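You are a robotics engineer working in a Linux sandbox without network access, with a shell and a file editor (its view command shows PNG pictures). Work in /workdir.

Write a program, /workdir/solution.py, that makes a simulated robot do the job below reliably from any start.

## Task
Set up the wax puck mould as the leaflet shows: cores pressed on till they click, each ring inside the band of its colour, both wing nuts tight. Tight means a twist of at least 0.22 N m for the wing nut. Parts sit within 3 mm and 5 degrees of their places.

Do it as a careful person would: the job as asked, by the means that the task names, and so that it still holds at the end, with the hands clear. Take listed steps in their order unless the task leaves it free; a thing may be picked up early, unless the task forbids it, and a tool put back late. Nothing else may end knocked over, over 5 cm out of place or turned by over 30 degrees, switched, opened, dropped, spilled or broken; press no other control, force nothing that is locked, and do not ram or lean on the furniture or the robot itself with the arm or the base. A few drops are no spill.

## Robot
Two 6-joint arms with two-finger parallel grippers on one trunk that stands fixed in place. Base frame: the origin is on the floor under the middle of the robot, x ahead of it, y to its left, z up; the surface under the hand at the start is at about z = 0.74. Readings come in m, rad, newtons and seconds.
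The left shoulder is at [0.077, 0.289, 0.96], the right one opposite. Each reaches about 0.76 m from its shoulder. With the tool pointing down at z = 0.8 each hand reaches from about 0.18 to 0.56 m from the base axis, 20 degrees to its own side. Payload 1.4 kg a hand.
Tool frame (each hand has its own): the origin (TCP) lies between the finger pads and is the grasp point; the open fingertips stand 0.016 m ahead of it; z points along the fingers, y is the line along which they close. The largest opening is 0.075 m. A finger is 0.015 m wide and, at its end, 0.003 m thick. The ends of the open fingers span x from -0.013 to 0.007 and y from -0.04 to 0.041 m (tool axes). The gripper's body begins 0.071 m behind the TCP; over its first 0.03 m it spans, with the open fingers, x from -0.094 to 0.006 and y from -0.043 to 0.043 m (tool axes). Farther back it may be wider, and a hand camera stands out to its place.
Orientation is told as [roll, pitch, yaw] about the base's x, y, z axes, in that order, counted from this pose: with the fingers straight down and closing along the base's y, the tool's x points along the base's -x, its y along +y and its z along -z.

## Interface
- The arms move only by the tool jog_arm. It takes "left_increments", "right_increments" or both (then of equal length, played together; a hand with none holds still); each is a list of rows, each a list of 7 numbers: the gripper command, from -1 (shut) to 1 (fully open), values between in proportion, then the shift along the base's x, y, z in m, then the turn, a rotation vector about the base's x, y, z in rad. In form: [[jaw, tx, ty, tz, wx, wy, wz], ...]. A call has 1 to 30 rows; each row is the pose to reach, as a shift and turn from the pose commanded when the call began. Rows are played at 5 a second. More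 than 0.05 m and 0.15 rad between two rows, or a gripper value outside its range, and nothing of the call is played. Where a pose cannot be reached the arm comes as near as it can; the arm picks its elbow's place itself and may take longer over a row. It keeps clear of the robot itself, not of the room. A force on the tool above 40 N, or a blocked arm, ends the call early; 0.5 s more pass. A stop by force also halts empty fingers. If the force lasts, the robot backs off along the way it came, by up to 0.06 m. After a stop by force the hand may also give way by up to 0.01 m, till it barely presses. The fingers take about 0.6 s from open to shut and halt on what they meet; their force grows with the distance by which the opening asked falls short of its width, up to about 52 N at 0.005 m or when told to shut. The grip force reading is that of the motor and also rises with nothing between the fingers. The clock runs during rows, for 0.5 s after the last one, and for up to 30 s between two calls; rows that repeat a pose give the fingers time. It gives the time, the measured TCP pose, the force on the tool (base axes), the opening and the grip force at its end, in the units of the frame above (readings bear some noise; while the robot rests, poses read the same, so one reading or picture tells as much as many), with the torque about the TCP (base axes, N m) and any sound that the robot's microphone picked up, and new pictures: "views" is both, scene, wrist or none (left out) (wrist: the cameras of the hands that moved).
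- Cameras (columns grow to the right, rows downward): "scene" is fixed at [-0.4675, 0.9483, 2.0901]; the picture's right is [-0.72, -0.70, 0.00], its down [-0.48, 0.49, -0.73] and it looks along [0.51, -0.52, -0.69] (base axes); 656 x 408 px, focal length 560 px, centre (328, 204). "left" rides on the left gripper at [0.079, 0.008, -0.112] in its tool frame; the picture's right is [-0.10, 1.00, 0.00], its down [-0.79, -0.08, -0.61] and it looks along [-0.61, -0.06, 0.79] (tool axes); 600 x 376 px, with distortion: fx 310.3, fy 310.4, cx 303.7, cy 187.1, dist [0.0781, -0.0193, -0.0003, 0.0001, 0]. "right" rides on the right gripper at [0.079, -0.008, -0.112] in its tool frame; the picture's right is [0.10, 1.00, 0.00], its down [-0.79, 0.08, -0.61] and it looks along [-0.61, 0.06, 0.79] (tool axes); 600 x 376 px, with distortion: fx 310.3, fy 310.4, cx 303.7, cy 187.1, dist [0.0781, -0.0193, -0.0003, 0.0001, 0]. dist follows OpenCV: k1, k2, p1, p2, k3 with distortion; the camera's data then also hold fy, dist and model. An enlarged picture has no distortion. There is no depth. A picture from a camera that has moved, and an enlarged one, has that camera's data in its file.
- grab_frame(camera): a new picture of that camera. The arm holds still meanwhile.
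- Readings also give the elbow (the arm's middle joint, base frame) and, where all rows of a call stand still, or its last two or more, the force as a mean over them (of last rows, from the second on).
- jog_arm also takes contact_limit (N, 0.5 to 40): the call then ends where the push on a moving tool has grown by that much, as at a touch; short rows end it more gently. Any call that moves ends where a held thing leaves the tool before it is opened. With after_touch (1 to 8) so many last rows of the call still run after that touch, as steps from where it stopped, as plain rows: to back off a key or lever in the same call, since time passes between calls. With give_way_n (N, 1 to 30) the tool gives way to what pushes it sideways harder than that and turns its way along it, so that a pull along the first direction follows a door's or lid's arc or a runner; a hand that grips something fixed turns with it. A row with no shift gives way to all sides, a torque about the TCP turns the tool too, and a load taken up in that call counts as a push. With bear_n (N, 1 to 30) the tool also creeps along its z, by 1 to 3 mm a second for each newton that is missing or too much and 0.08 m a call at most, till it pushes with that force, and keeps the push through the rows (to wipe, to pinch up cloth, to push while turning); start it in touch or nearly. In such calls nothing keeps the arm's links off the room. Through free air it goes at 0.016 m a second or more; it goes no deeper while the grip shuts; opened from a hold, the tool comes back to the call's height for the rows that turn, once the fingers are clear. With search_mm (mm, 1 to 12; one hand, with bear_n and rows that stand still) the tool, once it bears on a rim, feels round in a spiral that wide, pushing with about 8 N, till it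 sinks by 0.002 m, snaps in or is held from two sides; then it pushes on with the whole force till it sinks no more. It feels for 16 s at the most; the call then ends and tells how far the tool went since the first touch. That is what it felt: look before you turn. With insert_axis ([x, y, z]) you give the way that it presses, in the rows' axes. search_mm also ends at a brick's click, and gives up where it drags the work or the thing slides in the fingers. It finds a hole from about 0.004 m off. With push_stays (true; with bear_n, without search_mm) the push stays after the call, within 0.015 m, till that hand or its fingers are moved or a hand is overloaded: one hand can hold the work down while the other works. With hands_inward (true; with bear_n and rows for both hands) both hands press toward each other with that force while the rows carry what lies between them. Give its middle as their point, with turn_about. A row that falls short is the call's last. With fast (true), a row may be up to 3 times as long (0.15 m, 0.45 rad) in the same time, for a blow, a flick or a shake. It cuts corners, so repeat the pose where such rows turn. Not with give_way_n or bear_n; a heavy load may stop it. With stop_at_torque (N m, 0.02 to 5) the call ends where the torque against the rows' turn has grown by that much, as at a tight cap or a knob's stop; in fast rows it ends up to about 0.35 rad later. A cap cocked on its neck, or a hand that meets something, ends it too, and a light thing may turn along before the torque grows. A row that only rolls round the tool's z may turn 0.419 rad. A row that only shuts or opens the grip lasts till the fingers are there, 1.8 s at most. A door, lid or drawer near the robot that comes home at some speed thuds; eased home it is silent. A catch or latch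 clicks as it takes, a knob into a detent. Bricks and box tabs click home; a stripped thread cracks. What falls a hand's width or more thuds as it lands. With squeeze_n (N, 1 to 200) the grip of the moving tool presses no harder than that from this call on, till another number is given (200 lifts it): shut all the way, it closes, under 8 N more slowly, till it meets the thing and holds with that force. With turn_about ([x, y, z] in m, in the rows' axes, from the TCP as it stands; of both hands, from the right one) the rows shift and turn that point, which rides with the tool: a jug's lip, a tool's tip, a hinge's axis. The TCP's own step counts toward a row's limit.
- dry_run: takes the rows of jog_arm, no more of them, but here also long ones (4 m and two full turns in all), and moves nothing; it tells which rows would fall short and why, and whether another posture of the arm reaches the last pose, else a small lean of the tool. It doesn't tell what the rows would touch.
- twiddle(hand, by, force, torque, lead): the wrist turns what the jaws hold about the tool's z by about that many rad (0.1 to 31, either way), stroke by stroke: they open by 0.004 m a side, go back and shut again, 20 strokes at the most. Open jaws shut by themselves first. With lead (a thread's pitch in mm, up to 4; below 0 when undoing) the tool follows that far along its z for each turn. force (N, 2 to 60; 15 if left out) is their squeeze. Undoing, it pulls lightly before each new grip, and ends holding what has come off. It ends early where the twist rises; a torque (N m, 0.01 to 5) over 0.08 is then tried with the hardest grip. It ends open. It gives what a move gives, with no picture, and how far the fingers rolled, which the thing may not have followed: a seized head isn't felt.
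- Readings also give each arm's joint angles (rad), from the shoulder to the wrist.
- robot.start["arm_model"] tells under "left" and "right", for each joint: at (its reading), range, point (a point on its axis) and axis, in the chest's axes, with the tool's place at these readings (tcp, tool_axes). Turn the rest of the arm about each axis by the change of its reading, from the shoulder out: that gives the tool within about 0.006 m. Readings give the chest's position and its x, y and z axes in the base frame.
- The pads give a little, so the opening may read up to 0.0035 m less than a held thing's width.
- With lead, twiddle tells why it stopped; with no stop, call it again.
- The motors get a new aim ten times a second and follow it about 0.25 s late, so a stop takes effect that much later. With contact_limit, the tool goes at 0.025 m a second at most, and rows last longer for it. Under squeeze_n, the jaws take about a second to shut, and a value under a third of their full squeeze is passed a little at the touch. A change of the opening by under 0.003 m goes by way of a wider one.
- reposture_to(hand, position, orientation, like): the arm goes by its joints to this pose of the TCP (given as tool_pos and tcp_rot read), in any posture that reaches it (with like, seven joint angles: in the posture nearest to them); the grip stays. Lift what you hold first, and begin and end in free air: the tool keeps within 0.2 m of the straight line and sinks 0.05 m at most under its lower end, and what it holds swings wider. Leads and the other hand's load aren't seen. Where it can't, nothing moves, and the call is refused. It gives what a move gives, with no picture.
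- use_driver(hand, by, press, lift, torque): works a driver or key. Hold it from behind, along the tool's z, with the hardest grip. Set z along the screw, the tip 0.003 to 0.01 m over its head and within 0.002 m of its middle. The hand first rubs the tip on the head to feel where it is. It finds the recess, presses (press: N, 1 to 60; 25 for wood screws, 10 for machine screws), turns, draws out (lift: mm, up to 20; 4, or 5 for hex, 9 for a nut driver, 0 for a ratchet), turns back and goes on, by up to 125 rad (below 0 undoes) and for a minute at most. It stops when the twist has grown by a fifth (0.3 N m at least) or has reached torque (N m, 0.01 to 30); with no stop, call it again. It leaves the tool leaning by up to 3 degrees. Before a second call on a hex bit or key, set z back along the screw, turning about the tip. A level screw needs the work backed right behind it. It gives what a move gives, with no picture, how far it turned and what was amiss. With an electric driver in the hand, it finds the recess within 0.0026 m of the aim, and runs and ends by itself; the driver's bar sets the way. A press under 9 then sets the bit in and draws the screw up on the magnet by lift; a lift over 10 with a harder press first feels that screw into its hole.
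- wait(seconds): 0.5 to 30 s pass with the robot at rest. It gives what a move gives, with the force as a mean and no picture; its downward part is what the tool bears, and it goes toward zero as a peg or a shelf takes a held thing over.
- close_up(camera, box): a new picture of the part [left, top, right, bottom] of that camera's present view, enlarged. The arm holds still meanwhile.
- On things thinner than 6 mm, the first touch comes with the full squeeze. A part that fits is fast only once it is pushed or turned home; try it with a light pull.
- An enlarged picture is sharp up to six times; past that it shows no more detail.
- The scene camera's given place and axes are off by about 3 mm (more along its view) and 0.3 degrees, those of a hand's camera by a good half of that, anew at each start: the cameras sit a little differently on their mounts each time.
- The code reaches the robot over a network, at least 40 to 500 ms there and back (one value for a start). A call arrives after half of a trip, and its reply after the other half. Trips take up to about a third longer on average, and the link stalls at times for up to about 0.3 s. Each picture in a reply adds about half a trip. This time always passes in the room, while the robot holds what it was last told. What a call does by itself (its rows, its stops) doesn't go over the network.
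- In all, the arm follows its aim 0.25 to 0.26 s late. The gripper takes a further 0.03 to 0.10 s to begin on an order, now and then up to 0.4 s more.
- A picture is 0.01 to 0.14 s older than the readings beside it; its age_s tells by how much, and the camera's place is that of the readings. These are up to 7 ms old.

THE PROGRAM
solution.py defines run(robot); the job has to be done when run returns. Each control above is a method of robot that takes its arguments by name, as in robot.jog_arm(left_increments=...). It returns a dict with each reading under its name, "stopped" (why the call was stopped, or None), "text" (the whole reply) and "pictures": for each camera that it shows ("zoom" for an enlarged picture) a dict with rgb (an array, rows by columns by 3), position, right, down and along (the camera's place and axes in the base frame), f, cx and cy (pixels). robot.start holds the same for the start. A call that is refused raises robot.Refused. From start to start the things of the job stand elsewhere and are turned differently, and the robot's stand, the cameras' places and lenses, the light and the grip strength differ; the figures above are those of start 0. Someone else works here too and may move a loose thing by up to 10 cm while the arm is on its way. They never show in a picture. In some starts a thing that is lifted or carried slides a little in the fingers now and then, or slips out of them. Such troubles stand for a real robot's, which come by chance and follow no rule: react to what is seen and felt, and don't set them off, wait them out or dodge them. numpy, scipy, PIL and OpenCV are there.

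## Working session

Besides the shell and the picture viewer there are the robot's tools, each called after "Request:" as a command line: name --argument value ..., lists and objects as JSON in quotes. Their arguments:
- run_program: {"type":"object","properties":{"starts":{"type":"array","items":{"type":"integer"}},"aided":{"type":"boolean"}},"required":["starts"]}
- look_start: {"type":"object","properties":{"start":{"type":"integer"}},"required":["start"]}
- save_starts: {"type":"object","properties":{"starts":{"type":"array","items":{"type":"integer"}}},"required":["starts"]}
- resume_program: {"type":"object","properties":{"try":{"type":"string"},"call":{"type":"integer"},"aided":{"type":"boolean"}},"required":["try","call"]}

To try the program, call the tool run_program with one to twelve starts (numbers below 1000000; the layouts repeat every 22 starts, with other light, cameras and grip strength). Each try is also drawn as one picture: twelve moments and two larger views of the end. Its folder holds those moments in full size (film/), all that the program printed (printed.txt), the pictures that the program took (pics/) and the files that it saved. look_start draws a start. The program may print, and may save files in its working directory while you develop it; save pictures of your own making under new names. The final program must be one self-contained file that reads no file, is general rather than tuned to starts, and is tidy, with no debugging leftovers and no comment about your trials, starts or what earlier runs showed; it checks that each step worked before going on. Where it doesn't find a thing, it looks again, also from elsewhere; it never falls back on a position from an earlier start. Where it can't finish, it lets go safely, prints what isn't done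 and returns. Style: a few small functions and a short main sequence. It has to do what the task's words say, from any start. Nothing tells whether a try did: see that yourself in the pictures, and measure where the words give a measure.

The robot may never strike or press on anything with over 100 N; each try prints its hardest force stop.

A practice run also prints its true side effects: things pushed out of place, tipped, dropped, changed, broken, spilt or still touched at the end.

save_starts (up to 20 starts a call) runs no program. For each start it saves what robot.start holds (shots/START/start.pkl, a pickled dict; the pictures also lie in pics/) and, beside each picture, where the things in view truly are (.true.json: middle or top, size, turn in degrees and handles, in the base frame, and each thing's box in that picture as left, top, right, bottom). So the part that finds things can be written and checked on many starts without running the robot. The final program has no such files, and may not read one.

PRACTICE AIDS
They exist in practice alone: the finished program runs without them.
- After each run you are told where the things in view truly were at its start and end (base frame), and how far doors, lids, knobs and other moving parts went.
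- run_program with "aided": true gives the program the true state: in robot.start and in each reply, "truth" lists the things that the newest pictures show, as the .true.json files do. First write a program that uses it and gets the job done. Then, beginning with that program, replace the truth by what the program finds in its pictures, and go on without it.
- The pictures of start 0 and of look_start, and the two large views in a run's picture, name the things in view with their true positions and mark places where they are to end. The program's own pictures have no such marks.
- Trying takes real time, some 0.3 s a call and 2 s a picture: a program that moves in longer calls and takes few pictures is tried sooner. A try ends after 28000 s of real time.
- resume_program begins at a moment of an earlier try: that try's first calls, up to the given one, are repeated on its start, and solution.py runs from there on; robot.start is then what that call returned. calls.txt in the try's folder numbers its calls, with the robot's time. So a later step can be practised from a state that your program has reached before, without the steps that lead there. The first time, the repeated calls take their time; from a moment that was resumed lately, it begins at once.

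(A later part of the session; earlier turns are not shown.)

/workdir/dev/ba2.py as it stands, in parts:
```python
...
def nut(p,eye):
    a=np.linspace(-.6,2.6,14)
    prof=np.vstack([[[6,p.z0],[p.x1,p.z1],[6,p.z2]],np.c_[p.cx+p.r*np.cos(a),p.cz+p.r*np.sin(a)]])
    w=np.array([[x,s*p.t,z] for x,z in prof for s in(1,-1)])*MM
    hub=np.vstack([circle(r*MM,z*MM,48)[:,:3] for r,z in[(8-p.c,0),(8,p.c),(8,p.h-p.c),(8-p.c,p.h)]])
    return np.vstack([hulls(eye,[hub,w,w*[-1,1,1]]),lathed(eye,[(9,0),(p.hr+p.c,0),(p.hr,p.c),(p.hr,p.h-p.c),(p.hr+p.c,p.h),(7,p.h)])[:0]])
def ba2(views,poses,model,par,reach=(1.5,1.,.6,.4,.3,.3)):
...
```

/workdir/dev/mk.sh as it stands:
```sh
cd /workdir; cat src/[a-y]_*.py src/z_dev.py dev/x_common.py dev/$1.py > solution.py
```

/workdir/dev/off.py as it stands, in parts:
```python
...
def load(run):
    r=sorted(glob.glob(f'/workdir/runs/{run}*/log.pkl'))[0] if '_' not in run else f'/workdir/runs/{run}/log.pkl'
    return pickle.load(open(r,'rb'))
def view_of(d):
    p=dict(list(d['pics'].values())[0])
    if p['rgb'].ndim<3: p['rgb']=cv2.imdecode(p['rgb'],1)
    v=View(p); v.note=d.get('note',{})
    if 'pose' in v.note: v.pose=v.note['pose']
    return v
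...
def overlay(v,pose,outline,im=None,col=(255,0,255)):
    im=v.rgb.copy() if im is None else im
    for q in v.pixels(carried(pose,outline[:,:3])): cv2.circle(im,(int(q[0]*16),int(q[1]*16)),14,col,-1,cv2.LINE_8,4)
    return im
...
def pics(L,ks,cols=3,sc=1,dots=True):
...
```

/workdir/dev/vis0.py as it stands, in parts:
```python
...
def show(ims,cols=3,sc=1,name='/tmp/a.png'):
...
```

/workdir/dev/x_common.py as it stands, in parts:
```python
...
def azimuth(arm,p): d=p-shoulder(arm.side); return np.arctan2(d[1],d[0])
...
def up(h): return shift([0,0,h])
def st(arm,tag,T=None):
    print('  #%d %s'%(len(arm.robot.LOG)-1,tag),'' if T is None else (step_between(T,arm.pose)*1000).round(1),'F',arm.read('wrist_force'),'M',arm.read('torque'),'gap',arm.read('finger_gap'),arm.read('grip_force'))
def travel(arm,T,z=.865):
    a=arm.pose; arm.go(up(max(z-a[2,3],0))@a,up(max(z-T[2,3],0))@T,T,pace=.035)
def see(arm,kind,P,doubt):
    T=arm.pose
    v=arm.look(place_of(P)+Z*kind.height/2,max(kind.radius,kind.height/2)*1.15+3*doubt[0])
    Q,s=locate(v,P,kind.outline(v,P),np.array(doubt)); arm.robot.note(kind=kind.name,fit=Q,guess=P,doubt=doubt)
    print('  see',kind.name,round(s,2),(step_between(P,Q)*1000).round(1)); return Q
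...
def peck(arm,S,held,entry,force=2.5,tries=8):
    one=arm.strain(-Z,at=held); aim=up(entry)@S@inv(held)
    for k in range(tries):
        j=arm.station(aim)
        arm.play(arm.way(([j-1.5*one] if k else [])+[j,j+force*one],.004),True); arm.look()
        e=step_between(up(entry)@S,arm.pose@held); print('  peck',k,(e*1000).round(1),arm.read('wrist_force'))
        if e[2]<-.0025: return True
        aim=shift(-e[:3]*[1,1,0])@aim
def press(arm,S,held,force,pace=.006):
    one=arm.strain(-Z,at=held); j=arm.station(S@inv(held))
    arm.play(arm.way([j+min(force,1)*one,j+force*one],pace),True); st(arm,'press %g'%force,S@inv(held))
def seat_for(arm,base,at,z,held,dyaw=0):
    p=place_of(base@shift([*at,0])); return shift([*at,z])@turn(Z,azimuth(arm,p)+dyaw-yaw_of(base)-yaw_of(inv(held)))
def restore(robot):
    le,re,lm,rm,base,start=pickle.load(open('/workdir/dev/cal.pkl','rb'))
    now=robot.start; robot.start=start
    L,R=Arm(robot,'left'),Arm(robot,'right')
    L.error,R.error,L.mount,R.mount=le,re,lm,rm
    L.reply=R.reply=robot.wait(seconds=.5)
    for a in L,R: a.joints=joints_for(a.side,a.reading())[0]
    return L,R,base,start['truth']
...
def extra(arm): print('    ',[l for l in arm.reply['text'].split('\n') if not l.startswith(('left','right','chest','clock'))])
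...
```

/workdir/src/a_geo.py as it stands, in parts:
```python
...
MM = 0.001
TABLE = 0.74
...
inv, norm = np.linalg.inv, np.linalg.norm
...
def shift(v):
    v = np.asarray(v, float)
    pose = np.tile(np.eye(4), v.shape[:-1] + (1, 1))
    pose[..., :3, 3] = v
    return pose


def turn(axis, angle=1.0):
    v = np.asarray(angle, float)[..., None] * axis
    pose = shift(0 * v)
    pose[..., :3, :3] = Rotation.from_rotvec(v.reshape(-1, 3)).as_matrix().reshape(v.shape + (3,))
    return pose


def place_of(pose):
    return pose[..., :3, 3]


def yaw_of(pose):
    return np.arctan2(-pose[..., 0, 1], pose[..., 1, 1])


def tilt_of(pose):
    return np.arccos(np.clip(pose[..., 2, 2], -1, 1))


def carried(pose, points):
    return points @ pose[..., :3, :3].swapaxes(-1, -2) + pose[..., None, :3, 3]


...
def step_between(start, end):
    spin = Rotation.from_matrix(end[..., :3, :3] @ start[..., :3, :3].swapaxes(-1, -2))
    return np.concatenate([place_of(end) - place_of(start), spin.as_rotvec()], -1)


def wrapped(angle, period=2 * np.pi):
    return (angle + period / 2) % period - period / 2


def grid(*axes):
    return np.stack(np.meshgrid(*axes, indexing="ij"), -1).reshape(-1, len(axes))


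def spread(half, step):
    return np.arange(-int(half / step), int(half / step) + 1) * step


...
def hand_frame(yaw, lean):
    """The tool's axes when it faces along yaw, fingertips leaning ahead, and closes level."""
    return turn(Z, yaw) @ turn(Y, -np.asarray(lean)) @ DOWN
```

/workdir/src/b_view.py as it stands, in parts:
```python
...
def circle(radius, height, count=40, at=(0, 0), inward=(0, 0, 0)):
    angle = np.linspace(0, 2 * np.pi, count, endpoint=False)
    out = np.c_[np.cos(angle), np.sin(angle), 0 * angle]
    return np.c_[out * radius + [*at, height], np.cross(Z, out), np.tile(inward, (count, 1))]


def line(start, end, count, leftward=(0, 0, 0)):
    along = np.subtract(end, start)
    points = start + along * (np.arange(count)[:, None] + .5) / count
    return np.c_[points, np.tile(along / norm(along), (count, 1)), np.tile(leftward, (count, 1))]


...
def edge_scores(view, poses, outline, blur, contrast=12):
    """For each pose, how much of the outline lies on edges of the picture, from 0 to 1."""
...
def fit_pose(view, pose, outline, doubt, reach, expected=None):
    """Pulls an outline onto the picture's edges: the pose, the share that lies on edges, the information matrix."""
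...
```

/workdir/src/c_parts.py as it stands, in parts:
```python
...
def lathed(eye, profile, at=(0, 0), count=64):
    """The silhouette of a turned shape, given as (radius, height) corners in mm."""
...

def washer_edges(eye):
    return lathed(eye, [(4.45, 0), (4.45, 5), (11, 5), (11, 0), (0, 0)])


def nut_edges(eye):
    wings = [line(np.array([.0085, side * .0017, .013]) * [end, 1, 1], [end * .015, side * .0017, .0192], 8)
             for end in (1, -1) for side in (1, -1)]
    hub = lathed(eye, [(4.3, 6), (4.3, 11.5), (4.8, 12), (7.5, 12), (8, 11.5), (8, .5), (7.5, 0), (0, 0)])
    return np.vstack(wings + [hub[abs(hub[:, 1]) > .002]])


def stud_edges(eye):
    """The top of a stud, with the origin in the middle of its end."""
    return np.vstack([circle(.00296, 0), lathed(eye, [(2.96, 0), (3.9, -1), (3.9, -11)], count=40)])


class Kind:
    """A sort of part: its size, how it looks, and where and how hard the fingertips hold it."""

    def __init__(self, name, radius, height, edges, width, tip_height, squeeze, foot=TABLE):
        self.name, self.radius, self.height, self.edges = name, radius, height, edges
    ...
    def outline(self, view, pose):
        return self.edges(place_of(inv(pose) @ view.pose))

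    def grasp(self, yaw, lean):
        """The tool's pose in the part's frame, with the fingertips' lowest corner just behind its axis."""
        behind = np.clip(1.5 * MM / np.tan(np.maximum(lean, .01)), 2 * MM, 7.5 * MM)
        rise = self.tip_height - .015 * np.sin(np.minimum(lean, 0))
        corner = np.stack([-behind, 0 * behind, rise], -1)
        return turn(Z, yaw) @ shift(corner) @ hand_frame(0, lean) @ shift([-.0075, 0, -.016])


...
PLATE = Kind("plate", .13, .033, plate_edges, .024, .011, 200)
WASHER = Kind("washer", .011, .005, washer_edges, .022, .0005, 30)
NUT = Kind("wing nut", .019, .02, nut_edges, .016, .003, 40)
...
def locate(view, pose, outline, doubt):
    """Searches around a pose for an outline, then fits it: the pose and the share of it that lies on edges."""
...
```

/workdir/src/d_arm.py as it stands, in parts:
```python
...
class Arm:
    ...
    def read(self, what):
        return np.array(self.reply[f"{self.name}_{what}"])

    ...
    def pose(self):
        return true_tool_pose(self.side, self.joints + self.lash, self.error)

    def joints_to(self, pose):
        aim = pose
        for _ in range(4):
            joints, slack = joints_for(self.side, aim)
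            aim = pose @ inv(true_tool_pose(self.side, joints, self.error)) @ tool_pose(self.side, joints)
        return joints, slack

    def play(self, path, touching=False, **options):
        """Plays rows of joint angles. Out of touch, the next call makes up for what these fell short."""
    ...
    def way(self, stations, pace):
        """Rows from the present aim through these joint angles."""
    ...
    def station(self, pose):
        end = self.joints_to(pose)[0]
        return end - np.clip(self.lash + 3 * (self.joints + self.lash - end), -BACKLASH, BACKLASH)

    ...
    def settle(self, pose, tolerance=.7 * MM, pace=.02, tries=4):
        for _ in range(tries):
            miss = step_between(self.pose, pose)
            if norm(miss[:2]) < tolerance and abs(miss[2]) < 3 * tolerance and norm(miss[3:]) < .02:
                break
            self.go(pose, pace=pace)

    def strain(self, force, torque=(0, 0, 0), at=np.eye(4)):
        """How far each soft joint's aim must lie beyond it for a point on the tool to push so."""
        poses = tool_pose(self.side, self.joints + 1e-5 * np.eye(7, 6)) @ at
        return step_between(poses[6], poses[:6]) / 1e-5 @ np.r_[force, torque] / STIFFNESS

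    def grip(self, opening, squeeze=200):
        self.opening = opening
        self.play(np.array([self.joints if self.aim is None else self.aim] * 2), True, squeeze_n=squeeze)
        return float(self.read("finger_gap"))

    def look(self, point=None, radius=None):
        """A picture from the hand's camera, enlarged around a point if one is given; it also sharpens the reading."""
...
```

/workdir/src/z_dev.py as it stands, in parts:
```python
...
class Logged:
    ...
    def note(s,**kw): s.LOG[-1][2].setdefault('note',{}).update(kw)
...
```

View /tmp/a.png

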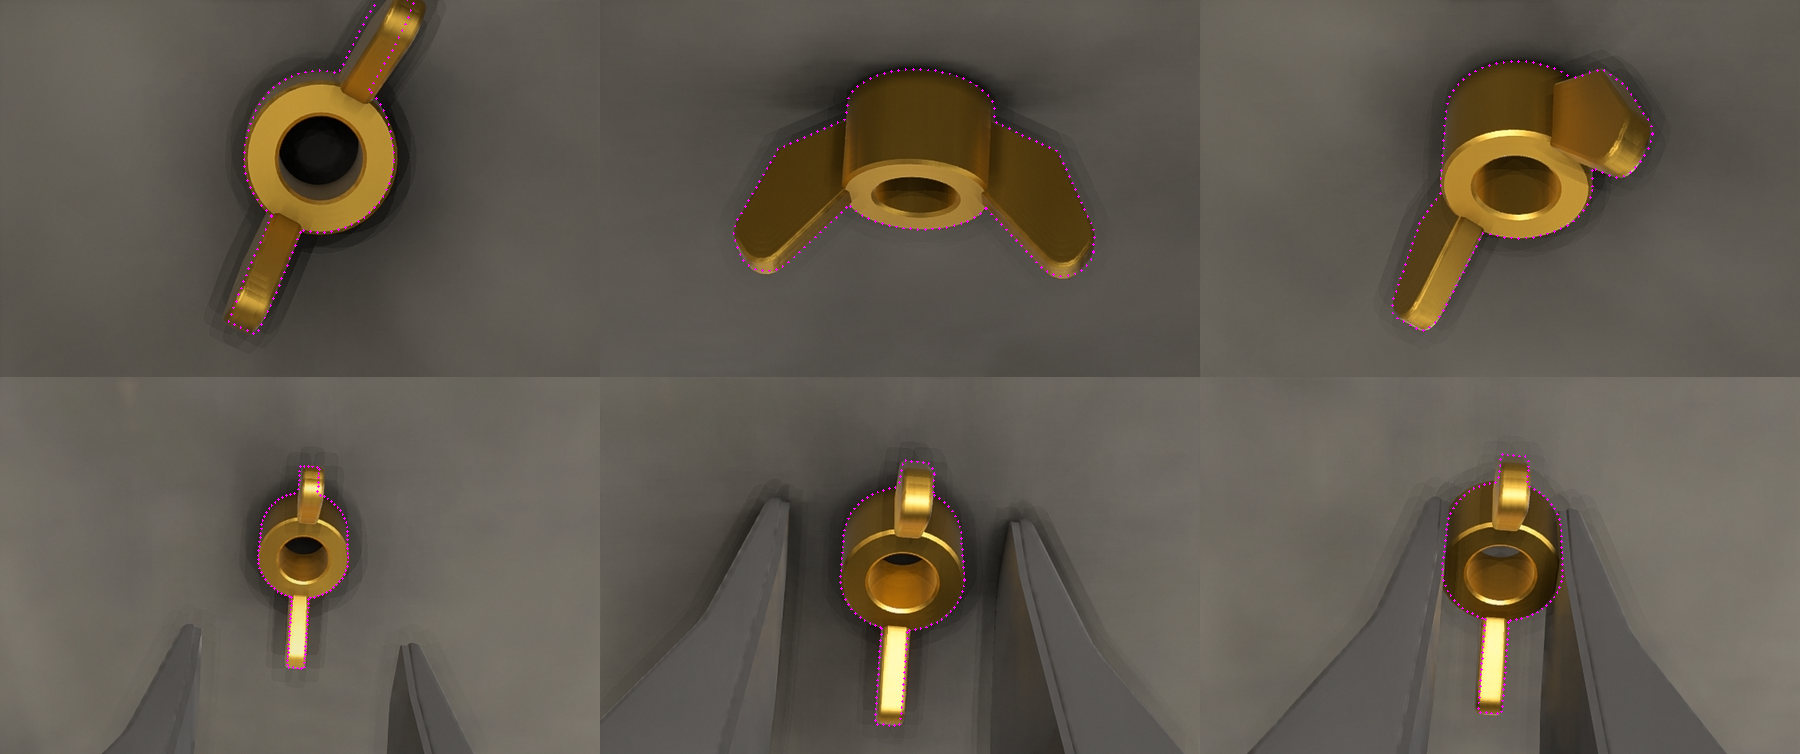

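```bash
cd /workdir/dev && cat > t.py <<'E'
from ba2 import *
def nut2(p,eye):
    o=lathed(eye,[(9,0),(p.hr+p.c,0),(p.hr,p.c),(p.hr,p.h-p.c),(p.hr+p.c,p.h),(7,p.h)])
    o=o[(o[:,2]>.005)&(abs(o[:,1])>.0016)]
    return np.vstack([nut(p,eye),o])
L=load('010'); V=[view_of(L[k][2]) for k in (47,55,59)]
L=load('017'); V+=[view_of(L[k][2]) for k in (80,86)]
par=dict(z0=1.7,x1=15,z1=6.2,z2=9.8,cx=15.85,cz=16.05,r=3.2,t=1.55,c=.5,h=11.2,hr=4.3)
p=type('P',(),par); P=[]
for v in V:
    g=v.note.get('guess')
    if g is None: g=shift([*v.note['args'][0][:2],TABLE])
    best=max((locate(v,g@turn(Z,a),nut(p,place_of(inv(g@turn(Z,a))@v.pose)),np.array([.004,.004,.003,.01,.01,.2])) for a in np.arange(0,3.14,.07)),key=lambda r:r[1]); print(best[1]); P.append(best[0])
p,P=ba2(V,P,nut2,par,(.6,.4,.3,.3,.3))
for v,Q in zip(V,P): print(place_of(Q)*1000,np.degrees(tilt_of(Q)),place_of(inv(v.note['tool'])@Q)*1000)
ims=[overlay(v,Q,nut2(p,place_of(inv(Q)@v.pose))) for v,Q in zip(V,P)]
def washer(p,eye):
    o=lathed(eye,[(9,0),(p.hr+p.c,0),(p.hr,p.c),(p.hr,p.h-p.c),(p.hr+p.c,p.h),(11-p.c,p.h),(11,p.h-p.c),(11,p.c),(11-p.c,0),(0,0)],count=128)
    top=o[:,:2]+(eye[:2]-o[:,:2])*((p.h-p.c)*MM-o[:,2:3])/(eye[2]-o[:,2:3])
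    return o[(o[:,2]>.002)|(norm(o[:,:2],axis=1)>.008)|(norm(top,axis=1)<p.hr*MM)]
V=[view_of(L[k][2]) for k in (5,9,13,15,19,21)]
par=dict(hr=4.45,c=.5,h=5); p=type('P',(),par); P=[]
for v in V:
    g=v.note.get('guess')
    if g is None: g=shift([*v.note['args'][0][:2],TABLE])
    best=locate(v,g,washer(p,place_of(inv(g)@v.pose)),np.array([.004,.004,.003,.01,.01,.2])); print(best[1]); P.append(best[0])
p,P=ba2(V,P,washer,par,(.6,.4,.3,.3,.3))
for v,Q in zip(V,P): print(place_of(Q)*1000,np.degrees(tilt_of(Q)),place_of(inv(v.note['tool'])@Q)*1000)
ims+=[overlay(v,Q,washer(p,place_of(inv(Q)@v.pose))) for v,Q in zip(V,P)][:4]
show(ims)
E
time python3 t.py
```

```text
0.6511627906976745
0.9057971014492754
0.8916666666666667
0.8050847457627118
0.8632478632478633
z0=1.66(0.04), x1=15.00(0.03), z1=6.28(0.04), z2=9.74(0.06), cx=15.88(0.02), cz=16.06(0.03), r=3.20(0.02), t=1.58(0.01), c=0.46(0.03), h=11.18(0.05), hr=4.43(0.01) 0.2571158325955288
[ 294.41 -116.54  734.8 ] 1.172422219766471 [-14.62   1.74  78.1 ]
[ 296.22 -114.99  739.3 ] 0.20705370301824635 [-6.99  1.82 71.52]
[ 296.25 -116.02  739.47] 0.30653955730598426 [-5.74  1.53 72.49]
[ 406.83 -344.62  739.15] 1.2098277516444165 [ 0.74  0.96 59.95]
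[ 406.43 -345.39  740.81] 1.3760802793914964 [ 0.5   0.84 16.22]
0.6692307692307692
0.712
0.6775510204081633
0.456
0.657258064516129
0.7016129032258065
hr=4.59(0.00), c=0.46(0.14), h=5.11(0.27) 0.2650005585107622
[ 275.93 -260.79  740.45] 0.8941116815619294 [ -7.44  -2.8  113.57]
[ 275.98 -260.84  739.65] 0.9797983711913069 [ 20.42   3.05 108.86]
[ 277.58 -261.61  739.11] 1.1428244594935772 [ 24.08  -2.35 110.8 ]
[ 279.04 -260.16  740.44] 4.5412071732367885 [ 0.12 -1.51 47.7 ]
[ 277.39 -261.05  739.51] 0.48646467012858574 [-0.6   0.7  18.66]
[ 277.61 -260.76  739.53] 0.6152851680994534 [ 0.18  0.63 16.35]
real	0m24.113s
user	0m27.518s
sys	0m1.358s
```

View /tmp/a.png

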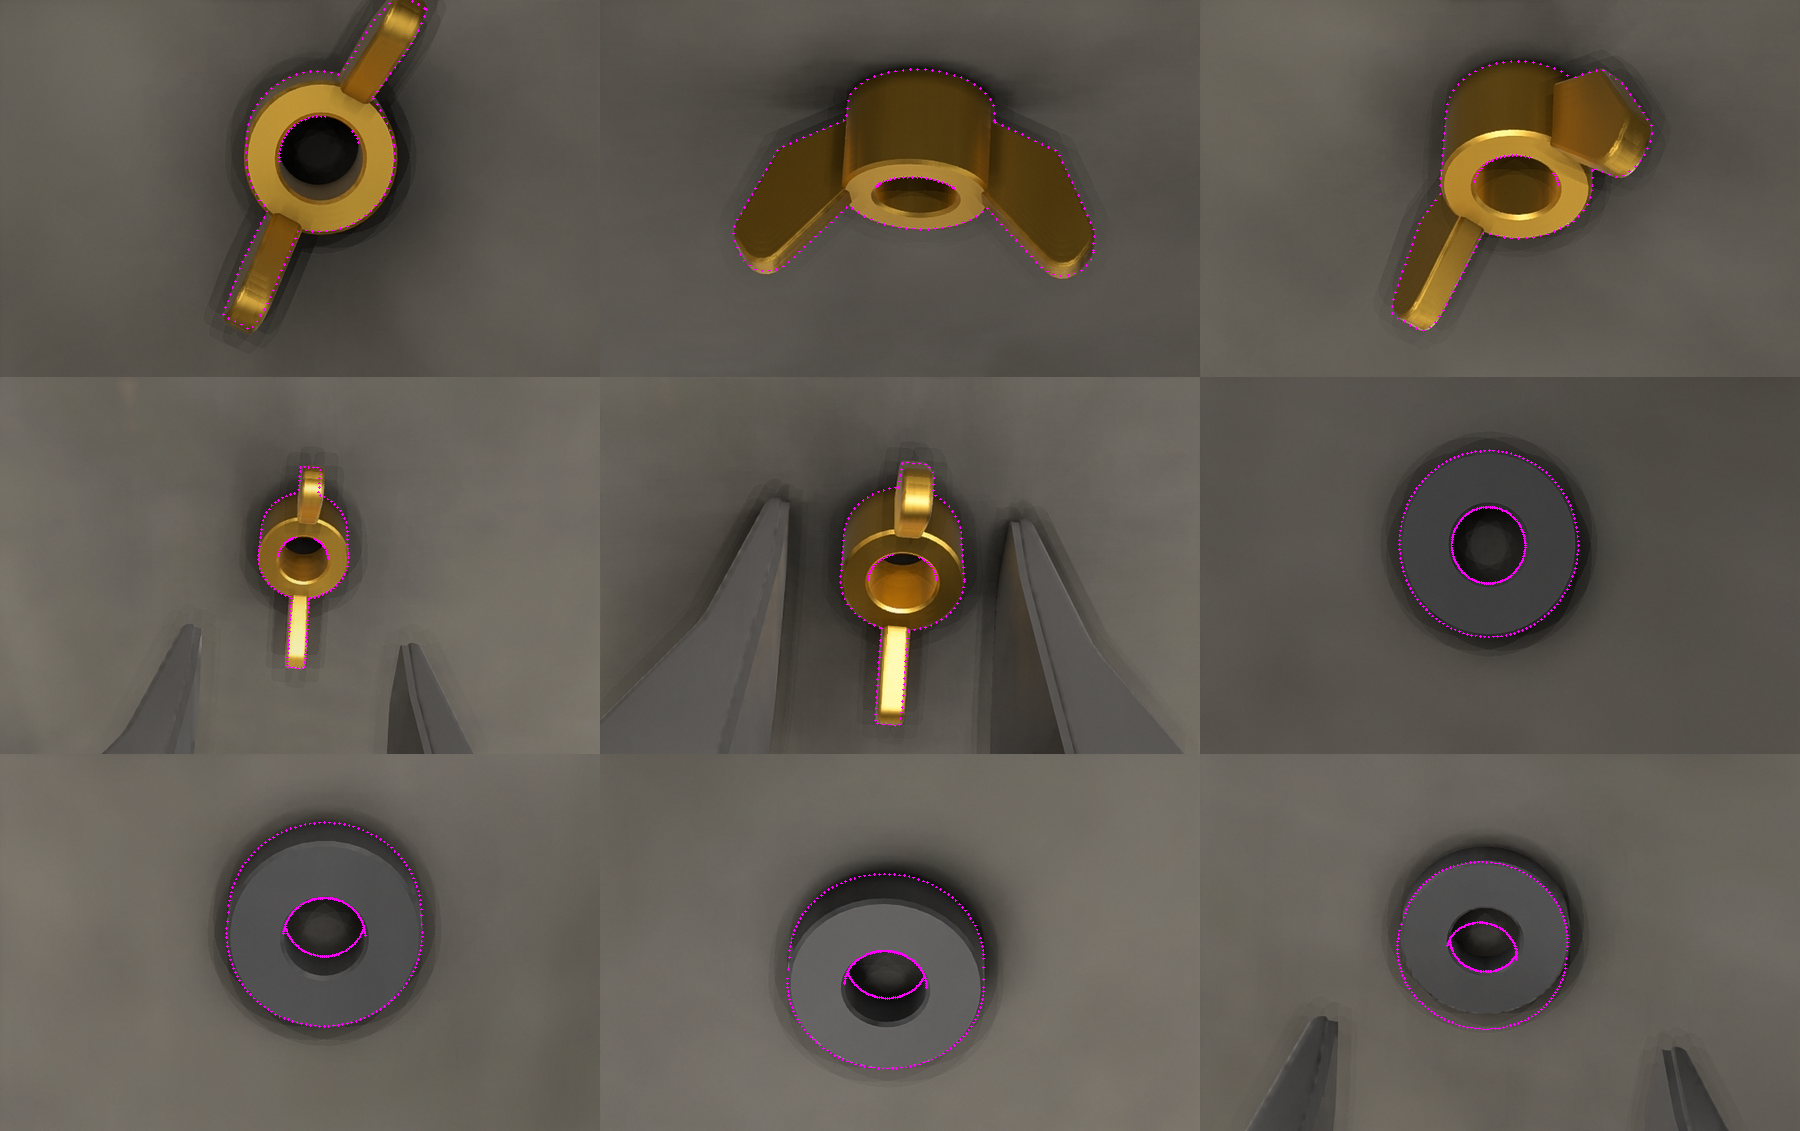

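```bash
cd /workdir && python3 - <<'E'
s=open('src/c_parts.py').read()
a=s.index('def washer_edges'); b=s.index('def stud_edges')
s=s[:a]+'''def washer_edges(eye):
    foot = lathed(eye, [(9, 0), (5.1, 0), (4.6, .5), (4.6, 4.5), (11, 4.5), (11, .5), (10.5, 0), (0, 0)])
    return np.vstack([circle(.011, .0045, 64), circle(.0046, .0045, 48), foot[foot[:, 2] < .004]])


def wing_edges(eye, end):
    corners = np.insert([(8, 2.7), (15, 6.3), (18.8, 14.7), (19.1, 16.3), (18.5, 17.9), (17.2, 19), (15.5, 19.25),
                         (13.8, 18.5), (8, 12)], 1, 0, 1) * [end * MM, 0, MM]
    fronts = end * (np.cross(Y, np.diff(corners, axis=0)) * (eye - corners[1:])).sum(1) > 0
    return ([line(a + side * Y, b + side * Y, int(norm(b - a) / MM)) for a, b, front in zip(corners, corners[1:], fronts)
             for side in (.0016, -.0016) if front != (eye[1] / side > 1)]
            + [line(corner - MM * Y, corner + MM * Y, 8) for corner in corners[1:-1][fronts[1:] != fronts[:-1]]])


def nut_edges(eye):
    hub = lathed(eye, [(4.4, 8), (4.4, 10.7), (4.9, 11.2), (7.5, 11.2), (8, 10.7), (8, .5), (7.5, 0), (0, 0)])
    return np.vstack([hub[abs(hub[:, 1]) > .002], *wing_edges(eye, 1), *wing_edges(eye, -1)])


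'''+s[b:]
open('src/c_parts.py','w').write(s)
E
cat >> dev/x_common.py <<'E'
def inhand2(arm,kind,held,doubt):
    P=arm.pose@held
    v=arm.look(place_of(P)+Z*kind.height/2,max(kind.radius,kind.height/2)*1.15+3*doubt[0]); P=arm.pose@held
    o=kind.outline(v,P); o=o[abs(carried(held,o[:,:3])[:,1])<kind.width/2-.0012]
    Q,s=locate(v,P,o,np.array(doubt)); arm.robot.note(kind=kind.name,fit=Q,guess=P,doubt=doubt,outline=o)
    print('  inhand',kind.name,round(s,2),(step_between(P,Q)*1000).round(1),place_of(inv(arm.pose)@Q)*1000); return inv(arm.pose)@Q
def pick3(arm,kind,P,yaw,lean):
    arm.opening=min(kind.width+.014,.075)
    G=lambda P:shift(place_of(P))@kind.grasp(yaw+wrapped(yaw_of(P)-yaw,np.pi)*(kind is NUT),lean)
    travel(arm,up(.035)@G(P))
    P=see(arm,kind,P,[.004,.004,.002,.005,.005,.1])
    arm.go(up(.018)@G(P),pace=.01); arm.settle(up(.003)@G(P),.001,.005)
    P=see(arm,kind,P,[.001,.001,.001,.005,.005,.03])
    j=arm.station(G(P)); arm.play(arm.way([j,j+1.5*arm.strain(-Z)*(kind is WASHER)],.004),True); st(arm,'touch',G(P))
    P=see(arm,kind,P,[.001,.001,.001,.005,.005,.03]); st(arm,'touch',G(P))
    held=inv(arm.pose)@P; held[1,3]=0
    arm.grip(0,kind.squeeze); st(arm,'closed',G(P))
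    held=inhand2(arm,kind,held,[.001,.001,.0003,.005,.005,.05])
    arm.go(G(P),up(.03)@G(P),pace=.01); st(arm,'lifted',up(.03)@G(P))
    return inhand2(arm,kind,held,[.0003,.0003,.0003,.005,.005,.01])
def hover3(arm,kind,held,plate,at,z,dyaw,entry):
    S=plate@seat_for(arm,plate,at,z,held,dyaw)
    travel(arm,up(entry+.033)@S@inv(held))
    v=arm.look(); Q,s,I=fit_pose(v,plate,PLATE.outline(v,plate),[.002]*3+[.005]*3,.004); print('  plate',round(s,2),(step_between(plate,Q)*1000).round(1))
    top=Q@shift([*at,.022]); v=arm.look(place_of(top),.012); o=stud_edges(place_of(inv(top)@v.pose))
    top2,s=locate(v,top,o,np.array([.001,.001,.0002,.001,.001,.001])); print('  stud',s,(step_between(top,top2)*1000).round(1)); arm.robot.note(fit=top2,outline=o)
    held=inhand2(arm,kind,held,[.0003,.0003,.0003,.005,.005,.01])
    S=shift(place_of(top2)-place_of(top))@Q@inv(plate)@S
    T=S@inv(held); st(arm,'hover',T)
    arm.go(up(entry+.016)@T,pace=.01)
    arm.go(up(entry+.006)@T,pace=.005); st(arm,'hover',T)
    return S,held
E
cat > dev/e13.py <<'E'
def go(robot):
    L,R,base,T0=restore(robot)
    plate=base@shift([.0012,-.0011,.031]); at=(.098,0)
    P=shift([.278,-.258,TABLE])
    held=pick3(R,WASHER,P,azimuth(R,place_of(P)),0)
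    S,held=hover3(R,WASHER,held,plate,at,.005,0,.017)
    if peck(R,S,held,.017,tries=15): press(R,S,held,1.5)
    R.grip(.034); R.go(up(.05)@S@inv(held),pace=.01)
    R.look(place_of(S),.02)
    print('WASHER DONE',len(robot.LOG)-1)
    P=shift([.408,-.342,TABLE])@turn(Z,np.radians(84))
    held=pick3(R,NUT,P,np.radians(84),0)
    S,held=hover3(R,NUT,held,plate,at,.022,1.8,0)
    print('HOVER',len(robot.LOG)-1); pickle.dump((S,held),open('/workdir/dev/nut.pkl','wb'))
    peck(R,S,held,0,tries=3); R.look(place_of(S),.025)
    for a in np.arange(.4,3.7,.4):
        S2=S@turn(Z,-a); R.play(R.way([R.station(S2@inv(held))+3*R.strain(-Z,at=held)],.01),True); R.look(place_of(S),.025); st(R,'turn %.1f'%a,S2@inv(held)); extra(R)
    inhand2(R,NUT,held,[.0003,.0003,.0003,.005,.005,.01])
    R.play(R.way([R.station(S2@inv(held))-3*R.strain(-Z,at=held)],.01),True); st(R,'pull',S2@inv(held))
E
sh dev/mk.sh e13
```

```text
(no output)
```

Request:
resume_program --try "016_start21" --call 255 --aided true

```text
start 21: the program ran to its end; ended at 364 s after 68 calls; force stops 0; side effects: mould nut is still touched; picture: runs/018_start21/film.png
truly, at the start (base frame, m): mould base middle [0.458, -0.043, 0.773], turned -90.0 degrees; stamp disc middle [0.334, 0.361, 0.762], turned -67.0 degrees; mould ring middle [0.622, 0.09, 0.755], turned 97.0 degrees; stamp disc middle [0.36, 0.3, 0.762], turned -67.0 degrees; mould ring middle [0.644, 0.243, 0.755], turned 49.0 degrees; stamp disc middle [0.386, 0.239, 0.762], turned -67.0 degrees; mould ring middle [0.545, 0.261, 0.755], turned 28.0 degrees; stamp disc middle [0.412, 0.179, 0.762], turned -67.0 degrees; mould ring middle [0.531, 0.162, 0.755], turned -17.0 degrees; clamp plate middle [0.632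, -0.297, 0.756], turned -86.0 degrees; thick washer middle [0.278, -0.258, 0.742], turned -147.0 degrees; thick washer middle [0.66, -0.095, 0.742], turned -41.0 degrees; mould core middle [0.402, -0.479, 0.76], turned 59.0 degrees; mould core middle [0.581, 0.018, 0.76], turned -170.0 degrees; mould core middle [0.587, -0.118, 0.76], turned -109.0 degrees; mould core middle [0.489, -0.481, 0.76], turned -177.0 degrees
truly, at the end (base frame, m): mould base middle [0.458, -0.043, 0.773], turned -90.0 degrees; mould ring middle [0.622, 0.09, 0.755], turned 97.0 degrees; mould ring middle [0.644, 0.243, 0.755], turned 49.0 degrees; stamp disc middle [0.386, 0.239, 0.762], turned -67.0 degrees; mould ring middle [0.545, 0.261, 0.755], turned 28.0 degrees; stamp disc middle [0.425, 0.117, 0.744], turned -64.0 degrees; mould ring middle [0.531, 0.162, 0.755], turned -17.0 degrees; clamp plate middle [0.457, -0.045, 0.801], turned -90.0 degrees; thick washer middle [0.459, -0.142, 0.792], turned -137.0 degrees; thick washer middle [0.66, -0.095, 0.742], turned -41.0 degrees; mould core middle [0.402, -0.479, 0.76], turned 59.0 degrees; mould core middle [0.587, -0.118, 0.76], turned -109.0 degrees; mould core middle [0.489, -0.481, 0.76], turned -177.0 degrees; wing nut middle [0.298, -0.116, 0.75], turned 15.0 degrees; wing nut middle [0.459, -0.141, 0.812], turned 99.0 degrees; enamel mug middle [0.848, 0.48, 0.78], turned -104.0 degrees
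] M [-0.04  0.04 -0.02] gap 0.0208 26.5
WASHER DONE 24
  see wing nut 0.7 [ -1.2  -3.    0.3  -7.9  -0.7 -14.9]
  see wing nut 0.8 [-0.1 -0.5  0.8  2.8 -1.1  6. ]
  #30 touch [-2.3 -0.1 -1.2  1.1 10.2 -4.2] F [-1.   0.4  0.1] M [-0.03  0.02 -0.05] gap 0.0299 0.0
  see wing nut 0.81 [ 0.1 -0.3  0.1  0.9  0.1 -0.8]
  #31 touch [-2.5 -0.2 -0.9  0.1  9.1 -3.3] F [-1.   0.4  0.1] M [-0.03  0.02 -0.05] gap 0.0299 0.0
  #32 closed [-2.1 -0.2 -1.2 -0.3  8.5 -5.3] F [0.4 0.8 0.2] M [-0.05  0.   -0.01] gap 0.0145 32.6
  inhand wing nut 0.71 [ 0.1 -0.   0.  -0.1  1.9 -3.6] [-0.4851 -0.1006 18.0152]
  #34 lifted [-3.3  0.2 -4.8  0.3 14.7 -3.5] F [-0.1  0.5  0.3] M [-0.02  0.01  0.  ] gap 0.0145 32.5
  inhand wing nut 0.59 [-0.   0.2 -0.2 -2.2  5.2 -1.5] [-0.6345 -0.0545 18.167 ]
  plate 0.62 [ 1.  -2.6 -1.2 -2.3 -1.6  0.7]
  stud 1.0 [ 0.3  1.1  0.  -0.1 -0.1 -0. ]
  inhand wing nut 0.83 [-0.1 -0.2  0.  -1.2  3.2  7.8] [-0.5177  0.1063 18.1169]
  #39 hover [ 0.7  0.5 39.6  7.9  2.7  4.9] F [-0.7 -0.8  1. ] M [ 0.    0.03 -0.02] gap 0.0145 32.1
  #41 hover [-1.3  0.2  4.9 -2.4  5.1 -2.8] F [0.1 0.  0.9] M [-0.01  0.03  0.03] gap 0.0145 32.6
HOVER 41
  peck 0 [-1.  -1.  -0.7  1.1 -3.3 -0.2] [-2.3 -0.3  2.1]
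  peck 1 [ 1.2 -0.3 -0.4 -1.7 -5.4 -6.3] [0.4 0.1 3.7]
  peck 2 [ 1.3 -0.5 -0.5 -2.7 -9.7 -3.4] [1.4 0.3 3.4]
  #50 turn 0.4 [-0.3 -0.8 -0.2  0.6 -4.9  8.4] F [-1.5 -0.2  1.8] M [ 0.01 -0.03 -0.02] gap 0.0145 32.2
     []
  #52 turn 0.8 [-0.7 -0.7 -0.   1.7  2.   5.3] F [-1.6 -0.9  3.2] M [0.03 0.   0.02] gap 0.0145 32.9
     []
  #54 turn 1.2 [-0.5  0.3 -0.1  1.1 -0.5  2.5] F [-1.1  0.4  3. ] M [ 0.02  0.   -0.01] gap 0.0145 31.6
     []
  #56 turn 1.6 [-0.4  1.3 -0.3  5.8  2.   5. ] F [3.  1.8 5.3] M [ 0.03  0.01 -0.03] gap 0.0145 32.1
     []
  #58 turn 2.0 [ 1.4  1.1 -4.6  2.9  0.4  8.3] F [-1.2 -0.1  0.9] M [ 0.07 -0.05  0.04] gap 0.0145 32.4
     []
  #60 turn 2.4 [ 1.9  0.6 -4.8  1.7  4.3  6. ] F [-0.2  0.   0.5] M [ 0.03 -0.03  0.03] gap 0.0145 32.6
     []
  #62 turn 2.8 [ 2.4  0.2 -5.   4.   1.6  6.5] F [0.5 0.7 2.6] M [-0.07 -0.08  0.04] gap 0.0145 32.6
     []
  #64 turn 3.2 [ 1.7 -0.7 -5.3  4.1 -2.1  9.7] F [1.3 0.6 2.4] M [-0.04  0.03  0.04] gap 0.0145 32.0
     []
  #66 turn 3.6 [ 1.5 -1.3 -5.9  5.9 -1.4  4.6] F [-2.2  0.6  0.4] M [-0.01 -0.06  0.07] gap 0.0145 32.2
     []
  inhand wing nut 0.66 [-0.1  0.1  0.4 -8.4  6.8 10.2] [-0.4111  0.0693 17.7624]
  #68 pull [ 0.6 -1.1 -4.9  7.9 -0.8 -1.9] F [ 0.9  0.  -3.4] M [ 0.01 -0.02  0.03] gap 0.0145 32.5
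```

```bash
cd /workdir/dev && head -24 ../runs/018_start21/printed.txt; tail -3 ../runs/018_start21/calls.txt | cut -c1-200; cat > t.py <<'E'
from off import *
L=load('018'); pics(L,[15,16,24,38,39,48,56,58,67])
E
python3 t.py
```

```text
  see washer 0.69 [-0.5 -2.7 -0.3 -5.4  0.8 -8.1]
  see washer 0.82 [-0.  -0.   0.3 -3.8  0.   0.6]
  #7 touch [ 0.  -0.4 -0.7  0.1 -1.4  0.4] F [-1.3 -0.7  2.9] M [-0.05 -0.04  0.  ] gap 0.0362 0.5
  see washer 0.81 [ 0.   0.4 -0.3 -0.7  0.3  0.7]
  #8 touch [ 0.  -0.7 -0.4  1.4 -1.5  0.7] F [-1.3 -0.7  2.9] M [-0.05 -0.04  0.  ] gap 0.0362 0.5
  #9 closed [ 0.  -1.1 -0.3 -0.9 -1.6  0.4] F [-0.8 -0.9  0.6] M [0.02 0.01 0.02] gap 0.0208 27.0
  inhand washer 0.77 [-0.   0.   0.1 -0.9 -1.3  1.6] [-0.0935  0.0426 16.0571]
  #11 lifted [-1.9  0.6 -2.2 -1.7  3.9  1.4] F [ 0.1  0.2 -0.2] M [-0.01  0.02  0.01] gap 0.0208 27.1
  inhand washer 0.91 [-0.2 -0.1  0.3 -3.4  9.5 -0.5] [ 0.1665  0.0158 15.7799]
  plate 0.79 [ 1.9 -0.8 -1.  -6.  -3.2  2.3]
  stud 0.9154929577464789 [ 0.4  0.9 -0.  -0.2 -0.  -0. ]
  inhand washer 0.91 [-0.1 -0.1  0.2 -2.6  2.8 -0. ] [ 0.3135 -0.0093 15.5724]
  #16 hover [-0.8 -0.1 54.5  7.7 -0.8 -6. ] F [ 2.4  0.3 -0.1] M [-0.01  0.05 -0.03] gap 0.0208 27.1
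  #18 hover [ 1.8  0.2 22.4  2.1 -0.4  0.9] F [-0.1 -0.3 -0.8] M [0.03 0.   0.02] gap 0.0208 26.5
  peck 0 [-1.3 -1.  -8.9 -5.2 12.9  1.6] [ 2.9  0.9 -0.7]
  #21 press 1.5 [-0.2 -0.4  0.5 -2.1  5.4  1.3] F [ 1.2 -0.6  3.7] M [-0.04  0.04 -0.02] gap 0.0208 26.5
WASHER DONE 24
  see wing nut 0.7 [ -1.2  -3.    0.3  -7.9  -0.7 -14.9]
  see wing nut 0.8 [-0.1 -0.5  0.8  2.8 -1.1  6. ]
  #30 touch [-2.3 -0.1 -1.2  1.1 10.2 -4.2] F [-1.   0.4  0.1] M [-0.03  0.02 -0.05] gap 0.0299 0.0
  see wing nut 0.81 [ 0.1 -0.3  0.1  0.9  0.1 -0.8]
  #31 touch [-2.5 -0.2 -0.9  0.1  9.1 -3.3] F [-1.   0.4  0.1] M [-0.03  0.02 -0.05] gap 0.0299 0.0
  #32 closed [-2.1 -0.2 -1.2 -0.3  8.5 -5.3] F [0.4 0.8 0.2] M [-0.05  0.   -0.01] gap 0.0145 32.6
  inhand wing nut 0.71 [ 0.1 -0.   0.  -0.1  1.9 -3.6] [-0.4851 -0.1006 18.0152]
321 362.7 s close_up
322 363.0 s close_up
323 364.2 s jog_arm
```

View /tmp/a.png

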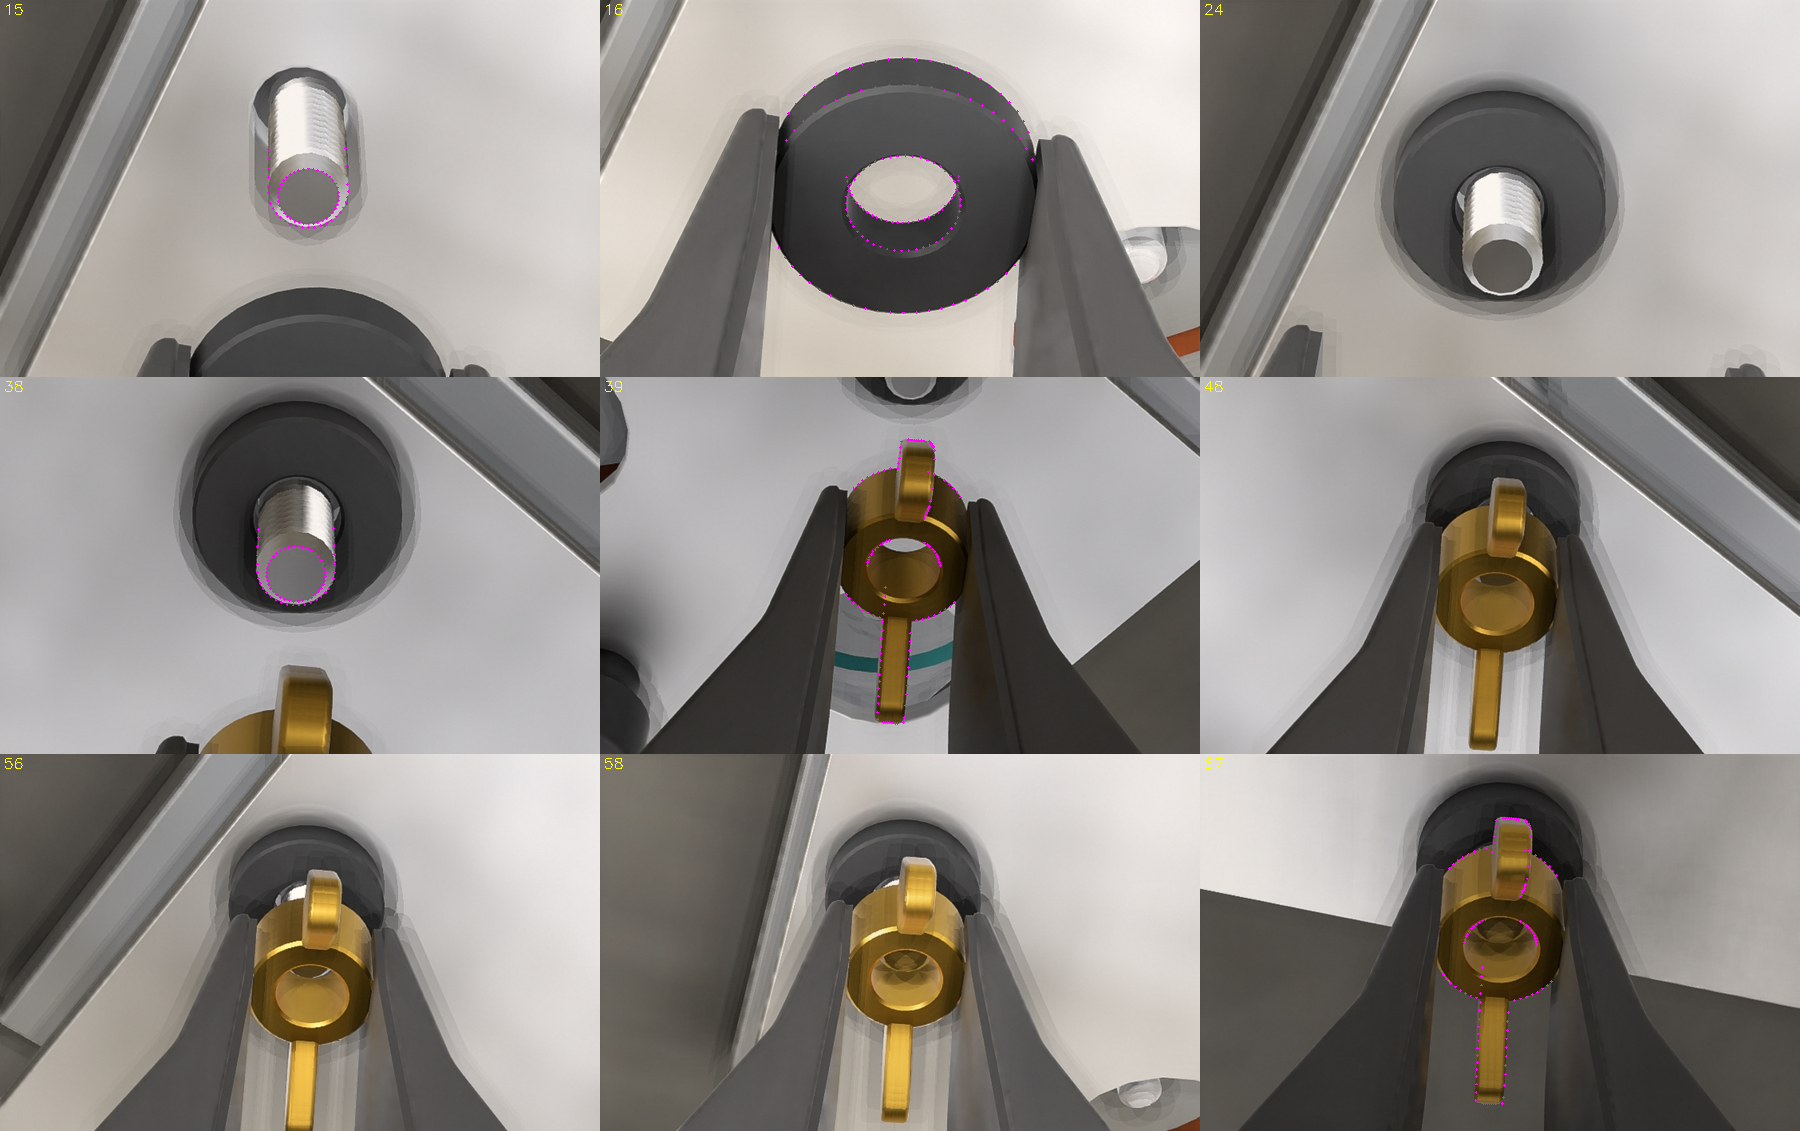

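```bash
cd /workdir && cat >> dev/x_common.py <<'E'
def peck2(arm,S,held,entry,force=2.5,tries=25):
    one=arm.strain(-Z,at=held); off=np.zeros(3)
    for k in range(tries):
        want=.0005*np.sqrt(max(k-1,0))*np.array([np.cos(2.4*k),np.sin(2.4*k),0])
        j=arm.station(shift(want+off)@up(entry)@S@inv(held))
        arm.play(arm.way(([j-1.5*one] if k else [])+[j,j+force*one],.004),True); arm.look()
        e=step_between(up(entry)@S,arm.pose@held); print('  peck',k,(want*1000).round(1),(e*1000).round(1),arm.read('wrist_force'))
        if e[2]<-.003: return True
        off+=.6*(want-e[:3])*[1,1,0]
def see_nut(arm,S,zs):
    v=arm.look(place_of(S)+.01*Z,.03); best=[]
    for a in np.arange(0,np.pi,.08):
        P=shift(grid([0],[0],zs))@shift(grid(spread(.002,.001),spread(.002,.001),[0]))[:,None]@S@turn(Z,a); P=P.reshape(-1,4,4)
        sc=edge_scores(v,P,NUT.outline(v,P[len(P)//2]),3); best.append((sc.max(),P[sc.argmax()]))
    P=max(best,key=lambda b:b[0])[1]
    Q,s,I=fit_pose(v,P,NUT.outline(v,P),[.001,.001,.002,.003,.003,.1],.001); arm.robot.note(kind='wing nut',fit=Q)
    print('  #%d nut'%(len(arm.robot.LOG)-1),round(s,2),(place_of(Q)-place_of(S))*1000,'yaw',np.degrees(yaw_of(Q))%180); return Q
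E
cat > dev/e14.py <<'E'
def go(robot):
    L,R,base,T0=restore(robot)
    plate=base@shift([.0012,-.0011,.031]); at=(.098,0)
    P=shift([.278,-.258,TABLE])
    held=pick3(R,WASHER,P,azimuth(R,place_of(P)),0)
    S,held=hover3(R,WASHER,held,plate,at,.005,0,.017)
    if peck2(R,S,held,.017): press(R,S,held,1.5)
    R.grip(.034); R.go(up(.05)@S@inv(held),pace=.01)
    P=shift([.408,-.342,TABLE])@turn(Z,np.radians(84))
    held=pick3(R,NUT,P,np.radians(84),.3)
    S,held=hover3(R,NUT,held,plate,at,.022,.4,0)
    peck2(R,S,held,0)
    for a in (0,.25,.5,.8):
        S2=S@turn(Z,-a); j=R.station(up(-.0045)@S2@inv(held)); one=R.strain(-Z,at=held)
        R.play(R.way([R.joints+2*one,j+2*one],.01),True); st(R,'turn %.1f'%a,S2@inv(held))
        if a>0: R.play(R.way([j-1.2*one],.01),True); st(R,'pull',S2@inv(held))
    R.play(R.way([j],.01),True)
    R.grip(.03); R.go(up(.035)@S2@inv(held),pace=.01)
    S=up(-.012)@S; lean=.5; yaw=azimuth(R,place_of(S))
    def crank(t,z): return shift(place_of(S))@turn(Z,yaw)@shift([.0155*np.cos(t)+.005*np.clip(2*np.cos(t),-1,1)-.004,-.0155*np.sin(t),z])@hand_frame(0,lean)@shift([-.0075,0,-.016])
    R.opening=0; R.go(crank(0,.04))
    N=see_nut(R,S,np.arange(0,.012,.001)); z=N[2,3]-S[2,3]
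    t=wrapped(-(yaw_of(N)-yaw)+np.pi/2,np.pi)
    R.go(crank(t,.04),crank(t,z+.008),pace=.01)
    for k in range(6):
        ts=t+np.linspace(0,4*np.pi,31)[1:]
        R.play(np.array([R.joints_to(crank(u,max(z-.00125*(u-t)/6.28,0)+.008))[0] for u in ts]),True); st(R,'crank',crank(t,z+.008))
        N=see_nut(R,S,np.arange(-.002,.01,.001)); z=N[2,3]-S[2,3]
    R.go(crank(t,.04),pace=.01); R.opening=.03
    for rep in range(2):
        y=yaw+wrapped(yaw_of(N)-yaw-.4,np.pi)+.4
        R.go(up(.03)@shift(place_of(N))@NUT.grasp(y,0))
        N=see_nut(R,S,np.arange(-.002,.01,.001)); y=y+wrapped(yaw_of(N)-y,np.pi)
        G=lambda a:shift(place_of(N))@NUT.grasp(y-a,0)
        R.go(G(0),pace=.01); R.settle(G(0)); R.grip(0); st(R,'closed',G(0))
        for a in np.arange(.05,1.2,.05):
            R.play(R.way([R.station(G(a))],.01),True); st(R,'tight %.2f'%a,G(a))
            if abs(R.read('torque')[2])>(.45,1.5)[rep] or R.reply['stopped']: break
        R.go(R.pose); R.grip(.04); R.go(up(.04)@R.pose); N=see_nut(R,S,np.arange(-.002,.01,.001))
E
sh dev/mk.sh e14
```

```text
(no output)
```

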